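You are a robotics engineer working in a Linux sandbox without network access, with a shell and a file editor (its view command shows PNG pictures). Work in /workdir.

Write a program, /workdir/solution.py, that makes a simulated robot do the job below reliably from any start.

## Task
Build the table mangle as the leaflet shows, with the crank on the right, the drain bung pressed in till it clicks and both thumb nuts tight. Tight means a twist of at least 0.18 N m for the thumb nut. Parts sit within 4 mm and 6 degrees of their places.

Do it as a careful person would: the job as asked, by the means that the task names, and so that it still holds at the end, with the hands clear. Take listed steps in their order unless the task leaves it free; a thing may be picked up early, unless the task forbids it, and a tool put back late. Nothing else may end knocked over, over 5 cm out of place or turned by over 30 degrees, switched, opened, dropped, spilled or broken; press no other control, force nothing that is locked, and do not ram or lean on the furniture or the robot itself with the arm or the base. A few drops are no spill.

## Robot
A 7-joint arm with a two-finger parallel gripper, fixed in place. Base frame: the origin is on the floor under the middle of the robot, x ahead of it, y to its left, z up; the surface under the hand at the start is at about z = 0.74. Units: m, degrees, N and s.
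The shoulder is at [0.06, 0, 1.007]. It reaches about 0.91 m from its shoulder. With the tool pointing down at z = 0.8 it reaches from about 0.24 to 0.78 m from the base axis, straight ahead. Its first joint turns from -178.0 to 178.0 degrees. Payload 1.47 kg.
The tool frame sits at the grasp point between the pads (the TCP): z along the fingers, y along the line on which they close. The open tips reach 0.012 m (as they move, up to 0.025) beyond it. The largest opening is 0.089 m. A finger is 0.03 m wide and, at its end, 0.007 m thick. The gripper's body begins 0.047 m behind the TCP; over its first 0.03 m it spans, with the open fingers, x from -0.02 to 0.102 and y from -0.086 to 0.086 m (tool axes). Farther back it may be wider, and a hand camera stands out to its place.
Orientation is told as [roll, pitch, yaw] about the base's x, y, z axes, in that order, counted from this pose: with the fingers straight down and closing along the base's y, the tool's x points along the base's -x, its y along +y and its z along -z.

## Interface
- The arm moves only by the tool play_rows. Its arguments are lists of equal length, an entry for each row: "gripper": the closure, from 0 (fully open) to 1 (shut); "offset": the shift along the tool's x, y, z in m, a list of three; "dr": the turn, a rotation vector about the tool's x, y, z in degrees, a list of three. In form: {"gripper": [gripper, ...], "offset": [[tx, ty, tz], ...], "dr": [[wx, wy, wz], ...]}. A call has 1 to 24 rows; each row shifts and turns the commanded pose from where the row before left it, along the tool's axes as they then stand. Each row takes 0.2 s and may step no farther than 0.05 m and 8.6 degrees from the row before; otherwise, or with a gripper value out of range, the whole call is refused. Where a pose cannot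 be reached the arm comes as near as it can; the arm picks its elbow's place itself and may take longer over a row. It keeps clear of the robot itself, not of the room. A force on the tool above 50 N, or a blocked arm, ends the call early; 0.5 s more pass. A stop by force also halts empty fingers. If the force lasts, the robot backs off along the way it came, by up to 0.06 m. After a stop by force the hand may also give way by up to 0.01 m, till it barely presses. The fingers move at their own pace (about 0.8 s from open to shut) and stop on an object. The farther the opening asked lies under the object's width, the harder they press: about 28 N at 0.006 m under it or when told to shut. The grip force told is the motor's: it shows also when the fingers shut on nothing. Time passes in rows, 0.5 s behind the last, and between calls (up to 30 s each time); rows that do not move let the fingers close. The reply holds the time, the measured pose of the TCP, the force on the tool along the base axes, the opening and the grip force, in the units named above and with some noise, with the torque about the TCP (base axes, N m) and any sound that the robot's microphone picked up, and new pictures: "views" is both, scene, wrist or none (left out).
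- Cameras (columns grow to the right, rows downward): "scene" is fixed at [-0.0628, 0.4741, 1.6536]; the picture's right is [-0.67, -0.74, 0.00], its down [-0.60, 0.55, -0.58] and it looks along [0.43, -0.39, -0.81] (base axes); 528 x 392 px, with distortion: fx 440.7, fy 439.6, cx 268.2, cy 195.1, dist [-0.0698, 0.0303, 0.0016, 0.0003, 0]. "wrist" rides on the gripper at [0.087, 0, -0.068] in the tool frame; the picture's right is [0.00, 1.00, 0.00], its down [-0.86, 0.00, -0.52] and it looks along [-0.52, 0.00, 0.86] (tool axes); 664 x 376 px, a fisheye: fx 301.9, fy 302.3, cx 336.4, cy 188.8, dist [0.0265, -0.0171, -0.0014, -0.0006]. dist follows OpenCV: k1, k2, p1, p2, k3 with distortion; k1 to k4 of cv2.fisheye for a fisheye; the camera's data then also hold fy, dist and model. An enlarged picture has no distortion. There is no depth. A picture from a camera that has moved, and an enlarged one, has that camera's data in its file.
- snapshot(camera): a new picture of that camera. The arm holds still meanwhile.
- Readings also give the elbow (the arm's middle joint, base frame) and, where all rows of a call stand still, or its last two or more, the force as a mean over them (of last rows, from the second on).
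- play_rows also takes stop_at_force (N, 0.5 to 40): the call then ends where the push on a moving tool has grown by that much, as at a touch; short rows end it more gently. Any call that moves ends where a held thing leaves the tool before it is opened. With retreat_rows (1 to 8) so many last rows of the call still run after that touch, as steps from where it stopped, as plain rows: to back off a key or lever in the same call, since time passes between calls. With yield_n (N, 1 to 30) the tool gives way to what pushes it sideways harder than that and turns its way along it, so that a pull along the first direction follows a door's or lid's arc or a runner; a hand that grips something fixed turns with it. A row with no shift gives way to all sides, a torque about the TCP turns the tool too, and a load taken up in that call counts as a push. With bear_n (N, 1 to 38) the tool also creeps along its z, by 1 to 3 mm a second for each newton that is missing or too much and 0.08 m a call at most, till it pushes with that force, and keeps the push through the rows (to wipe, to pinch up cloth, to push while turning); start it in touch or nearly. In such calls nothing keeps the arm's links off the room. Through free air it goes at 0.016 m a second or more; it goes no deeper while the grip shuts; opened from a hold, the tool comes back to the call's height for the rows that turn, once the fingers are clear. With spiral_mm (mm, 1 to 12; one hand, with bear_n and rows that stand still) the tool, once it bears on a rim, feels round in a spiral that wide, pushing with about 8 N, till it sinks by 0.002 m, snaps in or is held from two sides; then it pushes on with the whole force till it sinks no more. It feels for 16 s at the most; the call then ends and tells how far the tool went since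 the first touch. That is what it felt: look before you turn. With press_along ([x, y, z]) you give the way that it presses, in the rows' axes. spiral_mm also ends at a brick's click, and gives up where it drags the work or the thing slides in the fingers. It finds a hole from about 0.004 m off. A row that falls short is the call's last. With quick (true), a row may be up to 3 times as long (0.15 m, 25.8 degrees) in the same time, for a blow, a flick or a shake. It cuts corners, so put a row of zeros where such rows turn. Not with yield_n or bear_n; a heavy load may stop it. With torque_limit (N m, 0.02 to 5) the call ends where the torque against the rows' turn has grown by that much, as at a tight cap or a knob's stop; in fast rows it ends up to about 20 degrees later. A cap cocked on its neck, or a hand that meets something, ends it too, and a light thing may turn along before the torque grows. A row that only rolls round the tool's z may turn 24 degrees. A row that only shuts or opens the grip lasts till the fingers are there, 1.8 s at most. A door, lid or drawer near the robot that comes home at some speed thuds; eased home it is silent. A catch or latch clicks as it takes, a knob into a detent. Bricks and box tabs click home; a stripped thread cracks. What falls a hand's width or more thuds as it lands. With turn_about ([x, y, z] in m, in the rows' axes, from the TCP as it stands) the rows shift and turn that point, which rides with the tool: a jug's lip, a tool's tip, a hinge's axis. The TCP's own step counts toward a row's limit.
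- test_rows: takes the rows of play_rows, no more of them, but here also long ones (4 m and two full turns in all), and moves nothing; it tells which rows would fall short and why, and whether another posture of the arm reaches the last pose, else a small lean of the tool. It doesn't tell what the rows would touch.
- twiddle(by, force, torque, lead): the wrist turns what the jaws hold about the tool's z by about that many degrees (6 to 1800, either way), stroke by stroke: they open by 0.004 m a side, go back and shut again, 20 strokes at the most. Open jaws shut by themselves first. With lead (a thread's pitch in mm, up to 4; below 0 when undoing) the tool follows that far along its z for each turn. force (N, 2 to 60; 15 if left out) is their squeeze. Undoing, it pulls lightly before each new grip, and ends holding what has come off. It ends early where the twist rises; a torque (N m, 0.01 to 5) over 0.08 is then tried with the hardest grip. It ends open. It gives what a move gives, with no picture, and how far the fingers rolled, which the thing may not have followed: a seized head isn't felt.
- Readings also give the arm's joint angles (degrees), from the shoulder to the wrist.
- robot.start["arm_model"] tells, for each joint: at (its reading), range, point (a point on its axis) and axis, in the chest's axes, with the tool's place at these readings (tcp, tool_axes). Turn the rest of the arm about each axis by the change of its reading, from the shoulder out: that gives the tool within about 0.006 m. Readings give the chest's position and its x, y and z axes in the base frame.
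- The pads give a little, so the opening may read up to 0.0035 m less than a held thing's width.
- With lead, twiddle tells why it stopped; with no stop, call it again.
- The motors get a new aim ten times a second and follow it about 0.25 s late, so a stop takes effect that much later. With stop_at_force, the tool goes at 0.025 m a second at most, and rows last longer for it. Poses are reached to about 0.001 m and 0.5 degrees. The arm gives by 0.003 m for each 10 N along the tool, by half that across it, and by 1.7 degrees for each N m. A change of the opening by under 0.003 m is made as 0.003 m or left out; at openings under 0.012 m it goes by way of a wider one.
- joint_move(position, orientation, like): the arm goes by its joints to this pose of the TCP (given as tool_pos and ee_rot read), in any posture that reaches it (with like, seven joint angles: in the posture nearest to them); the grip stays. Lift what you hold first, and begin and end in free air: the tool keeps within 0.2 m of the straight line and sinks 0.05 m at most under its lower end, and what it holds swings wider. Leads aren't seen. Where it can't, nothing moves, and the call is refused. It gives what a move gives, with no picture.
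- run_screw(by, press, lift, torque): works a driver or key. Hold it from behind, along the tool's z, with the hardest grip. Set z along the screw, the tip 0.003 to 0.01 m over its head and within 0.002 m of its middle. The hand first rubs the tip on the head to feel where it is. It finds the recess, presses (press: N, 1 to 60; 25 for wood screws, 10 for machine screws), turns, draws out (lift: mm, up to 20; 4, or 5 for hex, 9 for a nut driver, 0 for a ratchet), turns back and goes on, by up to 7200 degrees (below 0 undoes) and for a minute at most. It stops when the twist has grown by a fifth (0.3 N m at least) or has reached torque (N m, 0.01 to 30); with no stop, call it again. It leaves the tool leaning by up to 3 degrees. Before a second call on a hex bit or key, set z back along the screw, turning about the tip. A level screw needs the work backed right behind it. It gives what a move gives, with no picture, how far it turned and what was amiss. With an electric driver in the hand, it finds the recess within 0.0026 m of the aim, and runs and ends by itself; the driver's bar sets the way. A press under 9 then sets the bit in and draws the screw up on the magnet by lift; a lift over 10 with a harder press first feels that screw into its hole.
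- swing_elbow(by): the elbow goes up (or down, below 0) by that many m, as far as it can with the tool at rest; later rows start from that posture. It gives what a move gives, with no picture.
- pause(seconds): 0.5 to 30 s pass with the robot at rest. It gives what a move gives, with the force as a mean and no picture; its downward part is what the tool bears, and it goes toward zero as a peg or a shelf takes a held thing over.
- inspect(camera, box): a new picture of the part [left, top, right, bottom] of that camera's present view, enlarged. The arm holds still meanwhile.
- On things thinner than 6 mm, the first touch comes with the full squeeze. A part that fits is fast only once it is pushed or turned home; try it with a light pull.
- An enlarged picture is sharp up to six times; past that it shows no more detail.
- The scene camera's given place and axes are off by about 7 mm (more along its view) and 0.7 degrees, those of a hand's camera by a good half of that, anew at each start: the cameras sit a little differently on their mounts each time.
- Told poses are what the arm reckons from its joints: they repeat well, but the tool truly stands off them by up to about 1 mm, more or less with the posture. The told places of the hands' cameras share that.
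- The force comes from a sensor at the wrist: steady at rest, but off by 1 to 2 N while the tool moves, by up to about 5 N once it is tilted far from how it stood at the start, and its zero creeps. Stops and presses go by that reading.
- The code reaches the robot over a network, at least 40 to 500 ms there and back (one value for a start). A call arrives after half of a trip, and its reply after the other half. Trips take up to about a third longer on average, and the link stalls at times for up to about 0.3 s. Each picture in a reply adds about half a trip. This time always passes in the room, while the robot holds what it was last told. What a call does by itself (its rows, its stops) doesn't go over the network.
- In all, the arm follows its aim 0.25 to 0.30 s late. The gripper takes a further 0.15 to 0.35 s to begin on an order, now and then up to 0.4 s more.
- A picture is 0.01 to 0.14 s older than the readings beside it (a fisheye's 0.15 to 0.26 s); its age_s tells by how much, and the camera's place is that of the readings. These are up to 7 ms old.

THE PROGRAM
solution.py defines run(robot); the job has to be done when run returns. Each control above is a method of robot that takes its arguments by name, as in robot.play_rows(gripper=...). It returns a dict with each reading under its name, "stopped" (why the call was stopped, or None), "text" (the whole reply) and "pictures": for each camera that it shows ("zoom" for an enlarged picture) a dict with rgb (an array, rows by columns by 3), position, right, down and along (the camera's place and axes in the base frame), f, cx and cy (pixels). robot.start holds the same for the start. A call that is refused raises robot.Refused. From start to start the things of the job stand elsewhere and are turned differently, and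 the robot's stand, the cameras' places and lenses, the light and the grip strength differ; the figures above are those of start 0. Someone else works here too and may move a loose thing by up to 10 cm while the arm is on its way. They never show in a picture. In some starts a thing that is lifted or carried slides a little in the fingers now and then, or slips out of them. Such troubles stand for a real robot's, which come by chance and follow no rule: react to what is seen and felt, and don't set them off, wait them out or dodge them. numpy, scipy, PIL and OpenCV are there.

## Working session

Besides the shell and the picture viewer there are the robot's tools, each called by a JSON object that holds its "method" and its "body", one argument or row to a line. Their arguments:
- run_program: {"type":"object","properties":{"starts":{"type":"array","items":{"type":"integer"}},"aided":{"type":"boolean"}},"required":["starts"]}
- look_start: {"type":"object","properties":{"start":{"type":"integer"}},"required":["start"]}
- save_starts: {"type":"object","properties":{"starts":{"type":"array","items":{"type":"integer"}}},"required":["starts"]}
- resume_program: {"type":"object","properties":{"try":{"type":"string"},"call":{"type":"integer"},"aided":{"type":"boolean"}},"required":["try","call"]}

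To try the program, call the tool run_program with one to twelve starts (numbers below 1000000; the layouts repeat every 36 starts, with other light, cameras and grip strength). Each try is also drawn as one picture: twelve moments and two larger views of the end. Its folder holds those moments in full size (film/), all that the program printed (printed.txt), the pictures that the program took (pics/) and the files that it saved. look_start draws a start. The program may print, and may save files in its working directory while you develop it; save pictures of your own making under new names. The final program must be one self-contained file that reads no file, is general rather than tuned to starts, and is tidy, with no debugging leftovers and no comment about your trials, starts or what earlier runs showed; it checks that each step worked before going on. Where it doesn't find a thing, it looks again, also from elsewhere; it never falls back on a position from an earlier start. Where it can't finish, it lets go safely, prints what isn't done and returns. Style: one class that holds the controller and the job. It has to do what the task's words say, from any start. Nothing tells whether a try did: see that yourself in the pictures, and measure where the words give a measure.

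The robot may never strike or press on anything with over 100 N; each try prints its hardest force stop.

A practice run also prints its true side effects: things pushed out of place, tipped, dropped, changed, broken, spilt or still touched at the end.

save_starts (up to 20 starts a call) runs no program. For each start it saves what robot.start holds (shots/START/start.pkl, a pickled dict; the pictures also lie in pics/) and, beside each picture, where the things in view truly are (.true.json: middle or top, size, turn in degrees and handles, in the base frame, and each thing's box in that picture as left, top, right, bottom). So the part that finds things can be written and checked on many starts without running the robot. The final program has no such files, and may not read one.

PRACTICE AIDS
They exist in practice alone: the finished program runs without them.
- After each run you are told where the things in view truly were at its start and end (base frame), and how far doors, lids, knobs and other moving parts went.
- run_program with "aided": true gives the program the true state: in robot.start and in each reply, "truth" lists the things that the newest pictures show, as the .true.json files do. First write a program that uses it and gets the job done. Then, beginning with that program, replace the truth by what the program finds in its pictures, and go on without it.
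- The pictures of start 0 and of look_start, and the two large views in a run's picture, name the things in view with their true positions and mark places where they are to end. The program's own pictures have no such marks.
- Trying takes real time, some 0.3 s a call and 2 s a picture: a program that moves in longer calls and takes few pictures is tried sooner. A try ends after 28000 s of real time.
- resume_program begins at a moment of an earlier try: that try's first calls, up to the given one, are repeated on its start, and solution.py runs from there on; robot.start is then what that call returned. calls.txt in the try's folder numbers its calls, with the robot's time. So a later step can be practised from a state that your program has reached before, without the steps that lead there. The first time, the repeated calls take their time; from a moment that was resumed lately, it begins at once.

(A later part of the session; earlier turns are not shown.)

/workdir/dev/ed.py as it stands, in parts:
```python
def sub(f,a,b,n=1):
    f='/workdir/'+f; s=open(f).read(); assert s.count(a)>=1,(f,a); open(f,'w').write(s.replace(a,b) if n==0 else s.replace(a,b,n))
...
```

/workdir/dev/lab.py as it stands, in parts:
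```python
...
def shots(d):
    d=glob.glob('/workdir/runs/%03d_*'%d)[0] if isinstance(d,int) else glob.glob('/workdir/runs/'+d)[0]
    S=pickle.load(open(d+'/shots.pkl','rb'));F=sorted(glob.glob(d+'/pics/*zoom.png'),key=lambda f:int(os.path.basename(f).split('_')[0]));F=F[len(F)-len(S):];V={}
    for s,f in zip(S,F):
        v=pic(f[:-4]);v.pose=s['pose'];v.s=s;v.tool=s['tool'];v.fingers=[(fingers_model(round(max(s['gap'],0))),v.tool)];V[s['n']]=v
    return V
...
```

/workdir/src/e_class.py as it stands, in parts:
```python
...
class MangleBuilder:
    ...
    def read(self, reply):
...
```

```bash
cd /workdir; cat src/f_job.py; cat dev/h_log.py; cat dev/t4.py; cat dev/ed.py; cat dev/lab.py; cat dev/resume.sh
```

```text
    # ------------------------------------------------------------ the leaflet's steps

    def fit_plainly(self, name, seat, grips, entry, slack=1.5, most_lift=0.0, rise=40):
        """Installs a part that goes straight down onto its seat."""
        def put(plan):
            self.insert(plan, entry, slack - plan.lift if slack > 10 else slack)
            self.release(plan, rise)
        return self.install(name, seat, grips, put, most_lift)

    def fit_pan(self):
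        grips = [grip_of((x * ahead, 0, 7), heading, lean, 86, 1.4, abs(x + 26) / 5)
                 for (heading, ahead), x, lean in product(((0, 1), (180, -1)), (-26, -32), (0, -10, 10))]
        self.fit_plainly("pan", shift(z=13.3), grips, POST_TOP - 13)

    def fit_bung(self):
        """The bung topples easily, so a steeply leaning hand takes it as it lies and sets it in."""
        pan = next(part for part in self.parts if part.kind.name == "pan")
        seat = inv(self.frame) @ pan.pose @ shift(*DRAIN, -0.5)
        bung = self.fit_plainly("bung", seat, [grip_of((7, 0, 13.5), 0, 33, 17, 2.5)], 4, 2.5, 3, 25)
        self.press_bung(bung)
        if not self.check_seat(bung.kind, seat) or "snap" not in self.heard:
            raise RuntimeError("the bung has not clicked home")

    def press_bung(self, bung):
        """Presses the bung home with an edge of the shut finger tips, leaning away from the post."""
        pushes = []
        for lean in (15, 25, 35):
            push = grip_of((0, 0, 26), 0, lean, 0, 0)
            push.pose = push.pose @ shift(x=-15)
            way = self.best_way(bung, twins(bung.kind, bung.pose), push)
            if way.cost < np.inf:
                pushes.append((way.cost + push.cost, way.pose @ push.pose))
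        if not pushes:
            raise RuntimeError("the hand has no room to press the bung")
        goal = min(pushes, key=lambda push: push[0])[1]
        self.set_opening(0)
        self.travel(shift(z=12) @ goal)
        self.settle(shift(z=7) @ goal, 0.8)
        for force in (22, 18, 10):
            self.sink(self.tool[2, 3] - goal[2, 3] + 3 + force / 3, force, pace=1.5)
            if "snap" in self.heard:
                break
        self.rise(30)

    def fit_bearing(self, side):
        """The hand has no room far down the posts, so the bearing slides the last of the way."""
        grips = [grip_of((0, y, 16), 90, lean, 25, play, abs(y) / 8 + 4 - play)
                 for y, lean, play in product((0, -6, 6), (0, -10, 10, -20, 20), (4, 2.5))]
        self.fit_plainly("bearing", shift(side * POST_X, 0, 50), grips, POST_TOP - 50, 95, 64, 100)

    def fit_roller(self, name, seat):
        grips = [grip_of((x * ahead, 0, -10), heading, lean, 44, 5, abs(x + 26) / 10)
                 for (heading, ahead), x, lean in product(((0, 1), (180, -1)), (-26, -15, 0), range(-20, 21, 10))]
        for grip in grips:
            grip.pose = inv(seat) @ shift(*seat[:3, 3]) @ grip.pose
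        return self.fit_plainly(name, seat, grips, POST_TOP + 15 - seat[2, 3], 2.5, rise=60)

    def fit_crank_roller(self):
        """Sets the roller in as it lay, then eases the handle down till it hangs as in the leaflet."""
        for part in [part for part in self.parts if part.kind.small and not part.placed]:
            if clearance([(part.kind.model, part.pose)], [(self.crank_room, self.frame)], 1) < 1:
                self.move_aside(part)
        roller = self.fit_roller("crank roller", shift(z=69) @ spin("x", -20))
        hand = spin("y", 12) @ hand_at(90) @ shift(z=-tip_reach(0))
        way = [self.frame @ shift(162, 22 + CRANK_RADIUS * np.cos(angle), 63 - CRANK_RADIUS * np.sin(angle)) @ hand
               for angle in np.radians(range(0, 91, 15))]
        self.set_opening(0)
        self.travel(shift(z=20) @ way[0])
        self.play(*way, pace=5, stop_at_force=8)
        self.move(shift(*15 * self.frame[:3, 1]) @ self.aim, pace=8)
        roller.pose = self.frame @ shift(z=69) @ spin("x", -90)
        self.rise(70)

    def fit_plain_roller(self):
        self.fit_roller("plain roller", shift(z=113))

    def fit_block(self, side):
        grips = [grip_of((0, y, 14), 90, lean, 25, play, abs(y) / 4 + 4 - play)
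                 for y, lean, play in product((0, -6, 6), (0, -10, 10, -20, 20), (4, 2.5))]
        self.fit_plainly("block", shift(side * POST_X, 0, 124), grips, POST_TOP - 124, 20, 4, 60)

    def fit_spring(self, side):
        grips = [grip_of((x, 0, 16.5), 0, lean, 15.6, 3, abs(x) / 4) for x, lean in product((0, -5, 5), (0, -8, 8))]
        self.fit_plainly("spring", shift(side * POST_X, 0, 148), grips, POST_TOP - 148, most_lift=7.7)

    def fit_bar(self):
        grips = [grip_of((x, 0, 2 + abs(lean) / 4), 0, lean, 56, 5, abs(x) / 10)
                 for x, lean in product((0, 20, -20, 40, -40), range(-40, 41, 10))]
        self.fit_plainly("bar", shift(z=POST_TOP), grips, STUD_TOP - POST_TOP)

    def fit_nut(self, side):
        def screw_on(plan):
            self.insert(plan, STUD_TOP - 190, 2, force=4)
            self.held = None
            plan.part.pose, plan.part.placed = self.frame @ seat, True
            self.tighten()
            self.rise(40)

        seat = shift(side * POST_X, side * STUD_Y, POST_TOP + 12)
        grips = [grip_of((0, 0, 6), 0, 0, 29.5, play, 4 - play) for play in (4, 2.5)]
        self.install("nut", seat, grips, screw_on, approach=shift(z=7) @ seat)

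    def tighten(self):
        """Turns the nut between the fingers till it is tight."""
        for _ in range(3):
            self.read(self.robot.twiddle(by=1800, force=15, torque=NUT_TWIST, lead=1.0))
            self.aim, self.opening = self.tool, self.gap
            if "torque asked for" in str(self.reply["stopped"]):
                return
        raise RuntimeError("the nut does not tighten")

    def fit_guard(self):
        """The bar is in an upright hand's way, so the guard enters leaning back and slides home."""
        def slip_in(plan):
            def tool_at(x, y, z, lean):
                facing = inv(behind) @ plan.seat
                return self.frame @ shift(x, SLOT_Y + y, z) @ spin("x", -lean) @ facing @ inv(plan.part.in_hand)

            self.travel(tool_at(0, 27, 48, 15))
            for x, y in SECOND_TRIES:
                self.move(tool_at(0, 0, 47, 15.5), pace=10, still=3)
                self.line_up()
                self.settle(tool_at(x, y, 43, 14.5), 0.35)
                self.play(tool_at(x, y - 0.7, 33, 12), pace=1.2, stop_at_force=5)
                self.check_load()
                if (inv(self.frame) @ self.tool @ plan.part.in_hand)[2, 3] < 36:
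                    break
            else:
                raise RuntimeError("the guard does not go in")
            self.held = None
            self.set_opening(12)
            plan.part.pose, plan.part.placed = self.frame @ seat, True
            self.play(tool_at(x, y - 18, 35.5, 22), pace=3, still=3, stop_at_force=5)
            self.move(tool_at(x, y + 5, 80, 22), pace=10)

        seat, behind = shift(0, SLOT_Y, 13), shift(0, SLOT_Y + 27, 48) @ spin("x", -12)
        grips = [grip_of((x, 0, 50), 0, lean, 5, 3.5, abs(x) / 15) for x, lean in product((0, 25, -25), range(-20, 21, 10))]
        self.install("guard", seat, grips, slip_in, approach=behind)

    def steps(self):
        return [("the drip pan", self.fit_pan, ()),
                ("the drain bung", self.fit_bung, ()),
                ("the left bearing", self.fit_bearing, (-1,)),
                ("the right bearing", self.fit_bearing, (1,)),
                ("the crank roller", self.fit_crank_roller, ()),
                ("the plain roller", self.fit_plain_roller, ()),
                ("the left pressure block", self.fit_block, (-1,)),
                ("the right pressure block", self.fit_block, (1,)),
                ("the left spring", self.fit_spring, (-1,)),
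                ("the right spring", self.fit_spring, (1,)),
                ("the top bar", self.fit_bar, ()),
                ("the left thumb nut", self.fit_nut, (-1,)),
                ("the right thumb nut", self.fit_nut, (1,)),
                ("the splash guard", self.fit_guard, ())]

import pickle, time, traceback
def fmt(T): return '[%s | %s]'%(' '.join('%.1f'%x for x in T[:3,3]),' '.join('%.1f'%x for x in turn_of(T)))
class Dev(MangleBuilder):
    npic=0
    def log(self,*a): print('%5.0f'%self.reply['time'],*a)
    def F(self,T): return fmt(inv(self.frame)@T)
    def picture(self,point,radius):
        v=super().picture(point,radius); self.npic+=1; v.n=self.npic
        self.shots.append(dict(n=self.npic,pose=v.pose,tool=self.tool,gap=self.gap,frame=self.frame,held=self.held and (self.held.kind.name,self.held.in_hand),parts=[(p.kind.name,p.pose,p.placed) for p in self.parts if p is not self.held]))
        return v
    def play(self,*a,**k):
        s=super().play(*a,**k)
        t=self.reply['text']
        extra=[l for l in t.split('\n') if l.split(':')[0] not in ('time','tool_pos','ee_rot','ft_force','torque','finger_gap','grip_force','joint angles','elbow','chest position','chest axes','mean force',"joints allow a turn about the tool's z of") and 'as much as was asked' not in l]
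        if extra: self.log('   ROBOT',' / '.join(extra)[:300])
        return s
    def sink(self,depth,*a,**k):
        r=super().sink(depth,*a,**k); self.log('   sink %.1f left %.1f'%(depth,r),'F',self.force,self.held and self.F(self.tool@self.held.in_hand) or ''); return r
    def settle(self,goal,*a):
        t=self.reply['time'];super().settle(goal,*a)
        if norm(goal[:2,3]-self.tool[:2,3])>0.5: self.log('   settle',(goal[:3,3]-self.tool[:3,3]).round(1),round(self.reply['time']-t))
    def plan(self,*a,**k):
        t=time.time();p=super().plan(*a,**k)
        self.log('  plan',p and ('cost %.1f lift %.1f take %s grip %s'%(p.cost,p.lift,self.F(p.take),fmt(p.grip.pose))),'%.1fs'%(time.time()-t)); return p
    def plan_move(self,part,grips):
        t=time.time();p=super().plan_move(part,grips); self.log('  move aside',self.F(p.take),'->',self.F(p.put),'grip',fmt(p.grip.pose),'%.1fs'%(time.time()-t)); return p
    def pick(self,plan):
        super().pick(plan); self.log('  picked pic',self.npic,'moved',fmt(inv(plan.take)@plan.part.pose),'gap %.1f'%self.gap,'F',self.force,'J',[round(j) for j in self.reply['joint angles']])
    def check_hold(self,view):
        h=self.held.in_hand;f=super().check_hold(view);m=shift(*self.held.kind.model.middle)
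        d=inv(self.tool)@f.pose
        self.log('   hold pic',view.n,'%.2f'%f.support,f.count,((d@m)[:3,3]-(h@m)[:3,3]).round(1),turn_of(d@inv(h)).round(1),'alt %.2f/%.2f'%(self.slid[1].support,self.slid[0].support),((inv(self.tool)@self.slid[0].pose@m)[:3,3]-(h@m)[:3,3]).round(1),turn_of(inv(self.tool)@self.slid[0].pose@inv(h)).round(0)); return f
    def check_frame(self,view):
        F=self.frame;f=super().check_frame(view); self.log('   frame %.2f'%f.support,f.count,fmt(inv(F)@f.pose)); return f
    def tell_ends(self,part):
        super().tell_ends(part); self.log('  ends pic',self.npic,[(round(a,2),self.F(p)) for a,p in self.guesses])
    def forget(self,part):
        if part and not part.placed: self.log('  FORGET',part.kind.name,self.F(part.pose),'pic',self.npic)
        super().forget(part)
    def check_seat(self,kind,seat):
        r=super().check_seat(kind,seat);f=self.seen
        self.log('  seat',kind.name,'OK' if r else 'NO','pic',self.npic,'merit %.2f sup %.2f n %d off %.1f'%(f.merit,f.support,f.count,f.off),self.F(f.pose))
        if QUICK and kind.name=='nut' and not r and self.quick: r=Record(kind=kind,pose=self.frame@shift(z=7)@seat,placed=True); self.parts.append(r)
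        self.quick=False
        return r
    quick=False
    def tighten(self):
        if QUICK: self.set_opening(43); self.quick=True; return
        super().tighten(); self.log('  tight',self.F(self.tool))
    def take_stock(self,views,kinds,fallen=False,beyond=False):
        t=time.time();n=len(self.parts);super().take_stock(views,kinds,fallen,beyond)
        self.log('  stock',fallen,[p.kind.name+self.F(p.pose) for p in self.parts[n:]] if n else len(self.parts),'missing',[k.name for k in kinds if self.missing(k)],'%.1fs'%(time.time()-t))
class Counted:
    def __init__(self,robot): self.r=robot; self.n=0; self.start=robot.start; self.Refused=robot.Refused
    def __getattr__(self,name):
        def call(**k):
            self.n+=1; return getattr(self.r,name)(**k)
        return call
def run(robot):
    import sys
    robot=Counted(robot)
    b=Dev(robot); b.shots=[]; t=time.time(); first=0
    try:
        if RESUME:
            S=pickle.load(open('/workdir/runs/%s/state_%d.pkl'%RESUME,'rb')); first=RESUME[1]; robot.n=S.pop('n')
            b.parts=[Record(**dict(p,kind=b.kinds[p['kind']])) for p in S.pop('parts')]; b.__dict__.update(S)
        else:
            views=b.find_frame(); b.log('frame',fmt(b.frame),'camera',fmt(b.camera))
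            b.find_parts(views)
        for i,(name,step,args) in list(enumerate(b.steps()))[first:LAST]:
            pickle.dump(dict(n=robot.n,parts=[dict(p.__dict__,kind=p.kind.name) for p in b.parts],**{k:getattr(b,k) for k in ('frame','wide','camera','opening','aim','heard')}),open('state_%d.pkl'%i,'wb'))
            b.log('==',i,name,'call',robot.n,'real %.0f'%(time.time()-t))
            for k in range(5):
                try:
                    if k: b.recover()
                    step(*args); break
                except RuntimeError as e:
                    b.log('TROUBLE',e,'pic',b.npic,'tool',b.F(b.tool),'call',robot.n)
                    if k==4: raise
        b.look(apply(b.frame,[0,0,90]),0,20,330)
    except Exception: traceback.print_exc(file=sys.stdout)
    pickle.dump(b.shots,open('shots.pkl','wb'))
RESUME=None; LAST=99; QUICK=False
# offline detection test: t4.py GLOB...
exec(open('/workdir/dev/lab.py').read())
def load(d):
    if os.path.exists(d+'/survey.pkl'):
        S,V=survey(d);V=V[:9]if '011' in d else V[:8];return S['frame'],V[-8:]
    V=shots(os.path.basename(d));return V[6].s['frame'],[V[i] for i in range(1,9)]
def test(d):
    n=int(d.split('start')[1]);F,V=load(d)
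    class R: start=pickle.load(open(f'/workdir/shots/{n%36}/start.pkl','rb'))
    b=MangleBuilder(R);b.frame=F;t=time.time();b.take_stock(V,list(b.kinds.values()));tr=truth(n);line=[]
    for kind,f in b.finds:
        c=apply(f.pose,kind.model.middle);e=min([norm(x['c']-c) for x in tr if x['name']==kind.name] or [99])
        if e<8 and f.merit<0.7 or e>=8 and f.merit>0.3: line.append(f"{'' if e<8 else '!'}{kind.name[:3]} {f.merit:.2f}"+(f" e{e:.0f}" if 2.5<e<30 else ''))
    return f"{n} {time.time()-t:.0f}s missing {[k.name for k in b.kinds.values() if b.missing(k)]} "+' '.join(line)
if __name__=='__main__':
    for r in multiprocessing.Pool(2).imap(test,[d for g in sys.argv[1:] for d in sorted(glob.glob('/workdir/runs/'+g))]): print(r,flush=True)
def sub(f,a,b,n=1):
    f='/workdir/'+f; s=open(f).read(); assert s.count(a)>=1,(f,a); open(f,'w').write(s.replace(a,b) if n==0 else s.replace(a,b,n))
def cut(f,a,b,new):
    """replace from the start of a up to the start of b"""
    f='/workdir/'+f; s=open(f).read(); i=s.index(a); j=s.index(b,i+1) if b else len(s); open(f,'w').write(s[:i]+new+s[j:])
A,B,C,D,E,F,H='src/a_geometry.py','src/b_models.py','src/c_vision.py','src/d_arm.py','src/e_class.py','src/f_job.py','dev/h_log.py'
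import sys,time,pickle,json,glob,os
exec(''.join(open(f).read() for f in sorted(glob.glob('/workdir/src/[a-y]_*.py'))))
def pic(p):
    d=json.load(open(p+'.json'));d['rgb']=cv2.imread(p+'.png')[...,::-1].copy();v=view_of(d);v.told=v.pose;v.rgb=d['rgb'];return v
def survey(d):
    S=pickle.load(open(d+'/survey.pkl','rb'));V=[pic(f[:-4]) for f in sorted(glob.glob(d+'/pics/*zoom.png'))]
    if len(V)>len(S['views']): del V[11]
    for v,s in zip(V,S['views']):
        v.pose=v.told@S['mount'];v.tool=s['tool'];v.gap=s.get('gap',88.8);v.fingers=[(fingers_model(round(max(v.gap,0))),v.tool)]
    return S,V
def draw(v,items,blockers=(),im=None,col=(0,255,0),gamma=1):
    if im is None: im=(255*(v.rgb[...,::-1]/255)**gamma).astype(np.uint8).copy()
    for m,T in items:
        P,_,_=outline(v,m,T,blockers,3000)
        for u in project(v,P): cv2.circle(im,tuple(int(round(a*16)) for a in u),10,col,-1,cv2.LINE_AA,4)
    return im
def sheet(ims,cols=3,size=None,path='/tmp/a.png',flip=False):
    if size: ims=[cv2.resize(i,(size,size),interpolation=cv2.INTER_AREA) for i in ims]
    if flip: ims=[i[::-1,::-1] for i in ims]
    while len(ims)%cols: ims.append(np.zeros_like(ims[0]))
    cv2.imwrite(path,np.vstack([np.hstack(ims[i:i+cols]) for i in range(0,len(ims),cols)]))
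NAMES={'drip pan':'pan','crank roller':'crank roller','plain roller':'plain roller','bronze bearing':'bearing','pressure block':'block','pressure spring':'spring','top bar':'bar','splash guard':'guard','thumb nut':'nut','drain bung':'bung'}
def truth(n):
    t={(x['name'],tuple(x['centre'])):x for c in ('scene','wrist') for x in json.load(open(f'/workdir/shots/{n%36}/pics/000_{c}.true.json'))['things']}
    return [dict(x,name=NAMES[x['name']],c=np.array(x['centre'])*1000) for x in t.values() if x['name'] in NAMES]
def runs(): return [(int(d.split('start')[1]),d) for d in sorted(glob.glob('/workdir/runs/01[01]_*'))]
def shots(d):
    d=glob.glob('/workdir/runs/%03d_*'%d)[0] if isinstance(d,int) else glob.glob('/workdir/runs/'+d)[0]
    S=pickle.load(open(d+'/shots.pkl','rb'));F=sorted(glob.glob(d+'/pics/*zoom.png'),key=lambda f:int(os.path.basename(f).split('_')[0]));F=F[len(F)-len(S):];V={}
    for s,f in zip(S,F):
        v=pic(f[:-4]);v.pose=s['pose'];v.s=s;v.tool=s['tool'];v.fingers=[(fingers_model(round(max(s['gap'],0))),v.tool)];V[s['n']]=v
    return V
_K={}
def K():
    if not _K: _K.update(kit()); _K['frame']=model_of(frame_solids(),2)
    return _K
def over(v,gamma=0.8,lines=True):
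    s=v.s;k=K();items=[(k['frame'],s['frame'])]+[(k[n].model,p) for n,p,_ in s['parts']]
    held=[(k[s['held'][0]].model,s['tool']@s['held'][1])] if s['held'] else []
    im=draw(v,[],gamma=gamma)
    if lines:
        for i,it in enumerate(items+held): im=draw(v,[it],[o for j,o in enumerate(items+held) if j!=i],im,(0,255,0) if i<len(items) else (0,255,255))
    cv2.putText(im,str(s['n']),(5,22),0,0.8,(255,0,255),2);return im
#!/bin/bash
# usage: resume.sh RUN STEP [LAST]; builds solution.py to go on from that step, prints the call
cd /workdir; dev/build.sh h_log.py; d=$(basename $(ls -d runs/$1*|head -1))
echo "RESUME=('$d',$2); LAST=${3:-99}" >> solution.py; grep "== $2 " runs/$d/printed.txt; echo $d
```

```bash
cd /workdir; python3 - <<'E'
exec(open('dev/ed.py').read())
sub('dev/t4.py',"V=shots(os.path.basename(d));return","V=shots(os.path.basename(d));C=inv(V[6].tool)@V[6].pose\n    for i in range(1,6): V[i].pose=V[i].tool@C\n    return")
E
ls runs | tail -20; time python3 dev/t4.py '016*' '020*' '019*'
```

```text
010_start16
010_start32
011_start10
011_start11
011_start28
011_start3
011_start33
011_start8
011_start9
012_start0
013_start0
014_start0
015_start0
016_start0
017_start0
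018_start0
019_start1
019_start14
020_start1
020_start14
0 30s missing [] blo 0.59 !spr 0.36
1 35s missing [] cra 0.67 pla 0.69 pan 0.68 blo 0.60 blo 0.54 bun 0.49 !spr 0.36 spr 0.69
14 21s missing [] cra 0.67 pla 0.68 pan 0.62 pan 0.65 blo 0.52 blo 0.59 bea 0.68 spr 0.57multiprocessing.pool.RemoteTraceback: 
"""
Traceback (most recent call last):
  File "/workdir/dev/t4.py", line 10, in test
    n=int(d.split('start')[1]);F,V=load(d)
                                   ~~~~^^^
  File "/workdir/dev/t4.py", line 6, in load
    V=shots(os.path.basename(d));C=inv(V[6].tool)@V[6].pose
                                       ~^^^
KeyError: 6
"""

The above exception was the direct cause of the following exception:

Traceback (most recent call last):
  File "/workdir/dev/t4.py", line 19, in <module>
    for r in multiprocessing.Pool(2).imap(test,[d for g in sys.argv[1:] for d in sorted(glob.glob('/workdir/runs/'+g))]): print(r,flush=True)
             ~~~~~~~~~~~~~~~~~~~~~~~~~~~~^^^^^^^^^^^^^^^^^^^^^^^^^^^^^^^^^^^^^^^^^^^^^^^^^^^^^^^^^^^^^^^^^^^^^^^^^^^^^^^
KeyError: 6

real	0m54.150s
user	1m37.237s
sys	0m1.554s
```

```bash
cd /workdir; cut -c1-210 runs/020_start14/printed.txt | grep -v "   frame\|   settle\|  seat .* OK" | sed -n 1,140p
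```

```text
   25 frame [304.4 487.6 749.0 | 0.0 0.0 -45.0] camera [85.9 3.4 -69.1 | -24.6 -24.3 87.5]
   38   stock False 14 missing [] 24.8s
   38 == 0 the drip pan call 18 real 61
   70   ends pic 10 [(np.float64(0.02), '[-290.2 -79.4 0.4 | 0.1 0.6 -180.0]'), (np.float64(0.93), '[-290.2 -79.5 0.3 | 0.2 -0.2 0.0]')]
   70   plan cost 3.6 lift 0.0 take [-290.2 -79.5 0.3 | 0.2 -0.2 0.0] grip [26.0 -0.0 19.6 | 0.0 180.0 0.0] 0.2s
   74   FORGET pan [-290.2 -79.5 0.3 | 0.2 -0.2 0.0] pic 11
   74 TROUBLE the pan is not where it was pic 11 tool [-263.6 -79.4 68.3 | -0.3 179.7 0.6] call 24
   93   stock False ['pan[-230.4 -64.7 0.1 | -2.2 -0.0 -1.0]'] missing [] 1.0s
  102   ends pic 16 [(np.float64(0.92), '[-231.0 -65.2 0.1 | 0.0 -0.3 -0.5]'), (np.float64(0.03), '[-231.0 -65.2 0.1 | -0.5 -0.1 179.5]')]
  102   plan cost 3.6 lift 0.0 take [-231.0 -65.2 0.1 | 0.0 -0.3 -0.5] grip [26.0 -0.0 19.6 | 0.0 180.0 0.0] 0.2s
  110    sink 16.7 left 0.0 F [0.3 0.2 0. ] 
  114   picked pic 17 moved [0.2 -0.2 0.0 | -0.2 0.1 -0.1] gap 85.8 F [ 0.1  0.1 -1.8] J [62, 37, 27, 98, -21, 50, -36]
  118    hold pic 18 0.77 626 [-0.  -0.4 -0.7] [-0.  -0.1 -0.1] alt 0.77/0.74 [ 1.6 -0.4 -0.6] [-0. -0. -0.]
  132    ROBOT stopped in row 21: the held thing left the tool; the commanded pose is now the measured one
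  132   FORGET pan [-230.8 -65.4 0.1 | -0.2 -0.1 -0.6] pic 18
  132 TROUBLE the pan slipped out of the fingers pic 18 tool [25.6 0.7 111.8 | -0.4 -179.8 -0.2] call 52
  149   stock False ['pan[-0.5 1.3 14.7 | -0.9 0.4 -0.3]'] missing [] 1.1s
  157   ends pic 23 [(np.float64(0.93), '[-0.4 1.1 14.9 | -0.3 -0.0 -0.1]'), (np.float64(0.12), '[-0.4 1.1 14.9 | -0.1 0.5 179.9]')]
  157   plan cost 4.6 lift 0.0 take [-0.4 1.1 14.9 | -0.3 -0.0 -0.1] grip [26.0 -0.0 19.6 | 0.0 180.0 0.0] 0.2s
  174    sink 17.9 left 0.0 F [0.2 0.2 0. ] 
  178   picked pic 24 moved [0.3 -0.2 -0.6 | 0.3 -0.2 -0.0] gap 85.8 F [ 0.2  0.  -1.6] J [44, 26, 18, 111, -11, 45, -66]
  180    hold pic 25 0.76 625 [-0.  -0.3 -0.5] [-0. -0.  0.] alt 0.76/0.69 [ 1.2 -0.3 -0.4] [0. 0. 0.]
  192    sink 162.7 left 3.5 F [-0.3 -0.4  1.3] [-0.3 1.0 14.9 | -0.1 0.2 -0.1]
  197    hold pic 26 0.69 626 [-0.  -0.   0.2] [-0.  -0.1 -0. ] alt 0.69/0.81 [ 0.3 -0.   0.1] [-0. -0. -0.]
  216    sink 163.4 left 3.2 F [ 0.  -0.2  0.3] [-0.3 -0.0 14.5 | -0.1 -0.0 -0.1]
  225 == 1 the drain bung call 95 real 267
  231   ends pic 29 [(np.float64(0.67), '[-18.7 -122.8 8.2 | -123.9 7.1 123.9]'), (np.float64(0.39), '[-44.9 -119.9 8.0 | 5.2 89.9 -5.2]')]
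  231   plan cost 21.2 lift 2.2 take [-18.7 -122.8 8.2 | -5.1 -89.9 -5.1] grip [20.6 0.0 34.5 | 172.6 0.0 -51.1] 0.3s
  248    sink 17.6 left 0.0 F [ 0.5 -1.   0.6] 
  252   picked pic 30 moved [0.4 0.6 0.8 | -0.0 -0.0 -0.0] gap 16.6 F [ 0.7 -1.   0.6] J [86, 46, 6, 86, -34, 99, 155]
  260    hold pic 31 0.62 217 [ 0.2 -0.3  0.3] [-0. -0.  0.] alt 0.62/0.66 [ 1.  -0.2 -0.5] [ 0. -1. -0.]
  270    sink 5.0 left 0.0 F [ 0.  -0.4  2.5] [54.5 -27.5 15.9 | -0.6 -0.3 120.0]
  298    ROBOT heard: snap
  298    sink 17.5 left 0.0 F [-1.9 -6.9 20.3] 
  305 == 2 the left bearing call 136 real 364
  308   plan cost 7.5 lift 64.0 take [241.2 -13.8 0.7 | 0.0 0.0 70.3] grip [-0.0 0.0 40.8 | 127.3 127.3 0.0] 2.0s
  320    sink 13.4 left 0.0 F [0.2 0.1 0. ] 
  324   picked pic 35 moved [-0.3 0.6 0.9 | 0.0 0.0 0.2] gap 25.2 F [ 0.   0.3 -1.5] J [9, 22, 30, 118, -15, 44, -68]
  328    hold pic 36 0.79 570 [ 0.4 -0.2  2.8] [-0.  -0.1 -0.1] alt 0.51/0.79 [ 0.4 -0.2  2.8] [-0. -0. -0.]
  334    sink 59.8 left 0.0 F [ 0.4  0.9 -1.3] [-104.7 0.8 113.2 | 0.2 -0.0 0.2]
  345 == 3 the right bearing call 154 real 432
  351   plan cost 12.4 lift 55.5 take [180.2 13.8 0.7 | 0.0 0.0 -0.2] grip [-0.0 -4.3 40.5 | -122.0 -122.0 -10.7] 0.3s
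  361    sink 16.2 left 0.0 F [0.4 0.  0.1] 
  366   picked pic 39 moved [-0.1 -0.0 0.6 | 0.0 0.0 -0.1] gap 25.2 F [ 0.5 -0.2 -1.3] J [14, 20, 30, 124, -19, 30, 13]
  369    hold pic 40 0.85 620 [ 0.1 -0.2 -0.6] [ 0.  -0.  -0.1] alt 0.85/0.85 [ 0.5 -0.2 -1. ] [ 0. -0. -0.]
  382    sink 68.6 left 0.0 F [2.2 2.  0.1] [105.5 -0.1 105.4 | -0.0 -0.1 -0.2]
  392 == 4 the crank roller call 177 real 512
  396   plan cost 1.6 lift 0.0 take [225.2 -105.0 29.4 | -21.4 0.1 -0.2] grip [26.0 -4.5 12.4 | -0.0 -177.3 -31.3] 0.0s
  407    sink 36.1 left 0.0 F [ 0.3 -0.2  0.1] 
  411   picked pic 43 moved [-0.5 0.2 -1.3 | -0.3 -0.2 0.0] gap 43.7 F [ 0.1 -0.1 -5.1] J [8, 6, 26, 137, -5, 39, -97]
  415    hold pic 44 0.83 281 [-2.7 -0.3  2.5] [ 0.1 -1.9  0. ] alt 0.56/0.83 [-2.7 -0.3  2.5] [ 0. -2.  0.]
  427    sink 122.1 left 3.3 F [ 1.1 -0.5 -2.8] [0.2 0.4 70.4 | -20.0 0.3 0.0]
  450 == 5 the plain roller call 203 real 591
  454   plan cost 3.4 lift 0.0 take [-270.2 40.7 28.8 | -0.0 -0.0 -180.0] grip [-26.0 0.0 13.2 | 180.0 0.0 0.0] 0.2s
  471    sink 36.0 left 0.0 F [ 0.2  0.1 -0.1] 
  475   picked pic 47 moved [-1.1 0.5 -1.1 | -0.0 -0.4 0.0] gap 43.7 F [ 0.5  0.  -4.8] J [65, 61, 34, 56, -31, 71, -41]
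  480    hold pic 48 0.90 192 [ 0.  -0.3 -1.4] [ 0.  -0.  -0.1] alt 0.90/0.91 [-0.1 -0.3 -1.3] [-0. -0. -0.]
  488    sink 77.8 left 3.0 F [ 0.7 -0.9 -2.8] [0.1 0.3 114.1 | 0.3 -0.2 179.9]
  497 == 6 the left pressure block call 226 real 649
  501   plan cost 3.6 lift 0.0 take [230.5 61.9 0.1 | 0.0 0.0 61.1] grip [-0.0 0.0 38.8 | 127.3 127.3 0.0] 0.5s
  511    sink 22.9 left 0.0 F [0.4 0.2 0.2] 
  515   picked pic 51 moved [-0.4 0.3 0.6 | 0.0 0.0 0.0] gap 25.2 F [ 0.  -0.1 -0.1] J [15, 35, 28, 99, -20, 52, -54]
  520    hold pic 52 0.72 465 [ 0.  -0.3  1.2] [ 0. -0.  0.] alt 0.72/0.81 [ 0.6 -0.2  0.7] [ 0. -0.  0.]
  531    sink 51.8 left 2.6 F [-0.2 -0.4  0.7] [-104.9 0.2 124.6 | -0.1 0.0 0.4]
  540 == 7 the right pressure block call 247 real 705
  546   plan cost 3.7 lift 0.0 take [360.2 13.7 0.2 | 0.0 0.0 -0.5] grip [-0.0 0.0 38.8 | 127.3 127.3 0.0] 0.4s
  554    sink 23.4 left 0.0 F [0.1 0.  0.3] 
  558   picked pic 55 moved [-0.6 -0.3 0.6 | 0.0 0.0 0.4] gap 25.2 F [ 0.  -0.2 -0.1] J [5, 30, 24, 104, -15, 49, -9]
  562    hold pic 56 0.67 465 [ 0.  -0.3 -0. ] [-0.  -0.   0.1] alt 0.67/0.76 [ 0.7 -0.3 -0.7] [-0.  0.  0.]
  574    sink 51.9 left 0.0 F [-1.1 -1.2  3.4] [105.1 0.3 124.2 | 0.2 0.1 -0.0]
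  583 == 8 the left spring call 269 real 761
  587   plan cost 11.5 lift 7.7 take [297.6 124.5 -0.6 | 0.0 0.0 84.1] grip [0.0 0.0 41.5 | 180.0 0.0 0.0] 2.6s
  601    sink 8.1 left 0.0 F [ 0.6 -0.2  0. ] 
  605   picked pic 59 moved [-1.3 -0.3 0.1 | 0.0 0.0 -3.1] gap 14.4 F [ 0.3 -0.1 -0.6] J [18, 48, 24, 76, -20, 61, 9]
  610    hold pic 60 0.68 80 [-0.  -0.3  0.6] [-0. -0. -0.] alt 0.68/0.66 [-0.  -0.3  0.6] [-0. -0. -0.]
  615    sink 18.6 left 0.0 F [ 0.7 -0.2  0.3] [-104.9 0.2 155.6 | 0.2 0.1 75.1]
  625 == 9 the right spring call 290 real 801
  631   plan cost 12.9 lift 7.7 take [378.7 169.4 -0.7 | 0.0 0.0 57.3] grip [1.5 0.0 41.3 | 179.6 -0.0 12.6] 2.3s
  643    sink 10.0 left 0.0 F [ 0.5 -0.1  0. ] 
  647   picked pic 63 moved [-0.5 0.6 0.2 | 0.0 0.0 11.3] gap 15.5 F [ 0.3  0.5 -0.2] J [16, 57, 23, 61, -24, 58, 15]
  652    hold pic 64 0.57 120 [ 0.  -0.3 -0.4] [0. 0. 0.] alt 0.57/0.58 [ 0.3 -0.4 -1.8] [ 0. -0.  0.]
  657    sink 18.3 left 0.0 F [0.7 0.2 0.4] [105.4 -0.2 155.4 | -0.1 0.2 89.9]
  665 == 10 the top bar call 311 real 839
  671   plan cost 13.9 lift 0.0 take [-274.1 121.7 9.2 | 0.3 -2.3 179.9] grip [-47.3 0.0 27.0 | 177.3 -0.0 31.3] 0.2s
  682    sink 16.7 left 0.0 F [0.5 0.5 0.3] 
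  686   picked pic 67 moved [0.1 0.4 0.4 | 1.2 0.1 0.0] gap 55.9 F [ 0.2  0.1 -1.5] J [53, 75, 54, 43, -37, 66, -52]
  688    ROBOT heard: thud / stopped in row 7: the held thing left the tool; the commanded pose is now the measured one
  688   FORGET bar [-274.2 121.3 9.6 | 0.2 -0.5 179.9] pic 67
  688 TROUBLE the bar slipped out of the fingers pic 67 tool [-161.5 92.0 252.7 | 0.1 -160.0 -0.4] call 322
  692    ROBOT out of reach, approached as far as the arm can: row 2 (row 2: the arm is stretched; short by 0.034 m and 0.0 degrees)
  706   stock False ['bar[-258.6 87.1 13.7 | -0.8 0.7 2.7]'] missing [] 0.8s
  712   plan cost 7.8 lift 0.0 take [-258.6 87.1 13.7 | -1.0 -1.2 -177.3] grip [-7.3 0.0 27.0 | 177.3 -0.0 31.3] 0.1s
  724    sink 17.0 left 0.0 F [0.9 0.4 0.2] 
  728   picked pic 72 moved [0.3 1.0 -0.2 | 5.6 0.5 0.0] gap 55.1 F [ 0.4  0.6 -0.2] J [61, 68, 32, 44, -10, 68, -60]
  729    ROBOT stopped in row 1: the held thing left the tool; the commanded pose is now the measured one
  729   FORGET bar [-258.9 86.1 13.5 | -0.0 -9.8 -177.0] pic 72
  729 TROUBLE the bar slipped out of the fingers pic 72 tool [-247.0 81.3 80.2 | 2.0 -159.5 9.7] call 343
  733    ROBOT out of reach, approached as far as the arm can: row 2 (row 2: the arm is stretched; short by 0.021 m and 0.0 degrees)
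  747   stock False ['bar[-256.5 79.5 13.3 | -3.1 -2.5 1.1]'] missing [] 0.8s
  753   plan cost 8.1 lift 0.0 take [-256.5 79.5 13.3 | -3.1 -2.5 1.1] grip [10.7 0.0 28.0 | 173.9 0.0 -46.6] 0.2s
  767    sink 22.5 left 0.0 F [ 0.7  0.5 -0.2] 
  772   picked pic 77 moved [0.0 -0.1 -0.1 | -4.3 2.7 0.0] gap 55.9 F [ 0.5  0.6 -1. ] J [67, 60, 10, 56, 26, 59, 105]
  776    hold pic 78 0.96 270 [-0.  -0.  -0.1] [-0.2  0.1 -0.3] alt 0.96/0.95 [-0.2 -0.   0.1] [-0.  0. -0.]
  782    sink 29.0 left 0.0 F [-2.1  1.7  3. ] [-0.5 0.1 171.7 | 0.3 0.2 -0.1]
  791 == 11 the left thumb nut call 373 real 956
  796   plan cost 1.6 lift 0.0 take [303.1 6.2 0.4 | 0.0 0.0 6.0] grip [0.0 0.0 30.6 | 180.0 0.0 0.0] 0.1s
  811    sink 14.5 left 0.0 F [0.6 0.2 0.2] 
  815   picked pic 81 moved [-0.3 -0.0 0.2 | 0.0 0.0 -3.3] gap 30.0 F [ 0.8 -0.3 -1.1] J [41, 26, -10, 111, 7, 44, 69]
  820    hold pic 82 0.47 279 [-0.  -0.2 -0.4] [-0. -0.  0.] alt 0.47/0.44 [-1.  -0.3  0.6] [ 0. -0.  0.]
  830    sink 9.6 left 5.9 F [ 0.9  0.1 -0.2] [-104.5 -20.5 193.9 | 0.1 0.3 29.9]
  832    hold pic 83 0.47 279 [ 0. -0.  0.] [-0. -0. -0.] alt 0.47/0.48 [-0.2  0.   0.1] [-0. -1.  0.]
  843    sink 9.9 left 1.7 F [0.9 0.5 0.8] [-105.5 -20.2 189.7 | 0.1 0.2 29.9]
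  854   seat nut NO pic 84 merit 0.46 sup 0.48 n 272 off 4.2 [-100.9 -19.5 183.3 | 0.1 -0.2 -0.3]
  854 == 12 the right thumb nut call 408 real 1013
  860   plan cost 1.7 lift 0.0 take [360.0 83.8 0.4 | 0.0 0.0 -3.0] grip [0.0 0.0 30.6 | 180.0 0.0 0.0] 0.0s
  865   FORGET nut [360.0 83.8 0.4 | 0.0 0.0 -3.0] pic 86
  865 TROUBLE the nut is not where it was pic 86 tool [359.4 83.8 76.4 | -179.9 4.6 0.3] call 412
  869    ROBOT out of reach, approached as far as the arm can: row 6 (row 6: the arm is stretched; short by 0.013 m and 0.0 degrees)
  883   stock False ['nut[360.3 83.4 -0.1 | 0.0 0.0 -8.6]'] missing [] 0.7s
  887   plan cost 1.7 lift 0.0 take [360.3 83.4 -0.1 | 0.0 0.0 -8.6] grip [0.0 0.0 30.6 | 180.0 0.0 0.0] 0.0s
  902    sink 14.0 left 0.0 F [ 0.8 -0.3  0.4] 
  906   picked pic 91 moved [-1.3 0.1 0.1 | 0.0 0.0 1.3] gap 29.6 F [ 0.5 -0.5 -0.3] J [41, 43, -18, 84, 14, 56, 71]
  910    hold pic 92 0.46 279 [ 0.  -0.2 -0.7] [-0.  0. -0.] alt 0.46/0.44 [-0.2 -0.1 -0.6] [-0. -0. -0.]
  915    sink 10.2 left 1.3 F [ 0.3 -0.1  0.6] [104.6 20.5 189.3 | 0.1 -0.1 0.1]
  922   seat nut NO pic 93 merit 0.38 sup 0.43 n 269 off 4.4 [100.6 20.1 183.4 | -0.0 0.3 -1.0]
  922 == 13 the splash guard call 444 real 1071
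  927   plan cost 5.7 lift 0.0 take [271.8 154.3 0.4 | -0.6 0.4 -0.0] grip [-4.3 0.0 74.3 | 179.3 -0.0 15.7] 0.2s
  943    sink 17.5 left 0.0 F [ 0.5 -0.2  0.4] 
  947   picked pic 95 moved [-0.7 0.4 0.3 | 0.3 0.1 -0.1] gap 4.8 F [ 0.4 -0.3  0. ] J [53, 51, -22, 65, 8, 66, 81]
  958    ROBOT stopped in row 6: the held thing left the tool; the commanded pose is now the measured one
  958   FORGET guard [271.1 154.7 0.7 | -0.3 0.5 -0.1] pic 95
  958 TROUBLE the guard slipped out of the fingers pic 95 tool [4.5 78.0 120.1 | -2.1 -167.8 23.1] call 460
  962    ROBOT out of reach, approached as far as the arm can: row 3 (row 3: the arm is stretched; short by 0.018 m and 0.0 degrees)
  976   stock False [] missing ['guard'] 1.3s
```

```bash
cd /workdir; ls runs/020_start14 | head -30; cat dev/t5.py; cat dev/t7.py; cat dev/show.py; grep -c . runs/020_start14/calls.txt; sed -n 40,55p runs/020_start14/calls.txt | cut -c1-200
```

```text
calls.txt
film
film.png
pics
printed.txt
shots.pkl
solution.py
state_0.pkl
state_1.pkl
state_10.pkl
state_11.pkl
state_12.pkl
state_13.pkl
state_2.pkl
state_3.pkl
state_4.pkl
state_5.pkl
state_6.pkl
state_7.pkl
state_8.pkl
state_9.pkl
# offline planner test on the true layouts
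exec(open('/workdir/dev/lab.py').read())
class Stop(Exception): pass
def layout(b,n):
    T={x['name']:x for c in ('scene','wrist') for x in json.load(open(f'/workdir/shots/{n}/pics/000_{c}.true.json'))['things']}
    if 'mangle frame' in T:
        f=T['mangle frame'];yaw=f['yaw'];c=np.array(f['centre'])*1000
        if abs(wrap(yaw+90-bearing_of(c)))>90: yaw+=180
        b.frame=shift(c[0],c[1],749)@spin('z',yaw)@shift(y=-4)
    else: b.frame=b.spot_frame(view_of(b.robot.start['pictures']['scene']))[0];yaw=bearing_of(b.frame[:3,0])
    b.parts=[]
    for x in truth(n):
        k=b.kinds[x['name']];r=k.rests[1] if x['name']=='bung' and x['tilt']>45 else k.rests[0];y=x['yaw']
        if 'roller' in x['name']: y=yaw+(180 if FLIP and 'crank' in x['name'] else 0)
        if x['name']=='bung': y+=90+180*FLIP
        if x['name']=='pan': y+=180*FLIP
        p=spin('z',y)@r;z=x['c'][2]-749-apply(p,k.model.middle)[2]
        if x['name']=='crank roller': z=4
        b.parts.append(Record(kind=k,pose=shift(x['c'][0],x['c'][1],749+max(z,0))@p,placed=False))
class B(MangleBuilder):
    def move_aside(s,part,grips=()):
        try: part.pose=s.plan_move(part,grips).put;out.append('(aside %s)'%part.kind.name)
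        except RuntimeError: out.append('(aside FAIL)')
    def install(s,name,seat,grips,put,most_lift=0,approach=None):
        k=s.kinds[name];t=time.time()
        if not s.loose(k): out.append(name[:3]+':none');s.parts.append(Record(kind=k,pose=s.frame@seat,placed=True));raise Stop
        p=s.plan(s.loose(k),seat if approach is None else approach,grips,most_lift);note=''
        for _ in range(3):
            if p: break
            try:
                m=s.plan_move(s.loose(k)[0],grips);m.part.pose=m.put;note+='+'
                p=s.plan(s.loose(k),seat if approach is None else approach,grips,most_lift)
            except RuntimeError: break
        out.append(name[:3]+note+(':%.0f'%p.cost if p else ':FAIL'))
        part=p.part if p else s.loose(k)[0];part.pose=s.frame@seat@spin('x',-70*(name=='crank roller'));part.placed=True
        raise Stop
for n in eval(sys.argv[1]) if __name__=='__main__' else ():
  for FLIP in (0,1):
    class R: start=pickle.load(open(f'/workdir/shots/{n}/start.pkl','rb'))
    b=B(R);layout(b,n);out=[];t=time.time()
    for name,step,args in b.steps()[:5 if FLIP else 99]:
        try: step(*args)
        except Stop: pass
    print(n,FLIP,round(time.time()-t),*(out if not FLIP else [out[i] for i in (0,1,4)]),flush=True)
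exec(open('/workdir/dev/lab.py').read())
k=K();hand=model_of(hand_solids(),3)
obs=[(k['frame'],np.eye(4)),(k['bar'].model,shift(z=171)),(k['plain roller'].model,shift(z=113)),(k['crank roller'].model,shift(z=69)@spin('x',-90)),(k['nut'].model,shift(105,20.5,183)),(k['nut'].model,shift(-105,-20.5,183))]
for h in (50,53):
  for gap in (5,12):
    print('grip z',h,'gap',gap)
    for z in (44,40,36,32,28):
        row=[]
        for lean in (8,10,11,12,14,16):
            T=shift(0,57.9,z)@spin('x',-lean)@grip_of((0,0,h),0,0,5,3).pose
            row.append('%5.1f'%clearance([(hand,T),(fingers_model(gap),T)],obs,20))
        print(z,*row)
# usage: show.py RUN n1,n2,... [cols] [size] [gamma]; a number with r after it is shown raw
exec(open('/workdir/dev/lab.py').read())
a=sys.argv;V=shots(int(a[1]) if a[1].isdigit() else a[1])
sheet([over(V[int(n.rstrip('r'))],float(a[5]) if len(a)>5 else 0.8,not n.endswith('r')) for n in a[2].split(',')],int(a[3]) if len(a)>3 else 3,int(a[4]) if len(a)>4 else 500)
473
40 107.9 s play_rows
41 109.7 s play_rows
42 111.3 s play_rows
43 112.4 s play_rows
44 113.7 s play_rows
45 117.7 s play_rows
46 117.9 s inspect
47 119.6 s play_rows
48 121.4 s play_rows
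49 123.2 s play_rows
50 125.0 s play_rows
51 126.7 s play_rows
52 131.6 s play_rows
53 133.3 s play_rows
54 135.2 s play_rows
55 137.6 s joint_move
```

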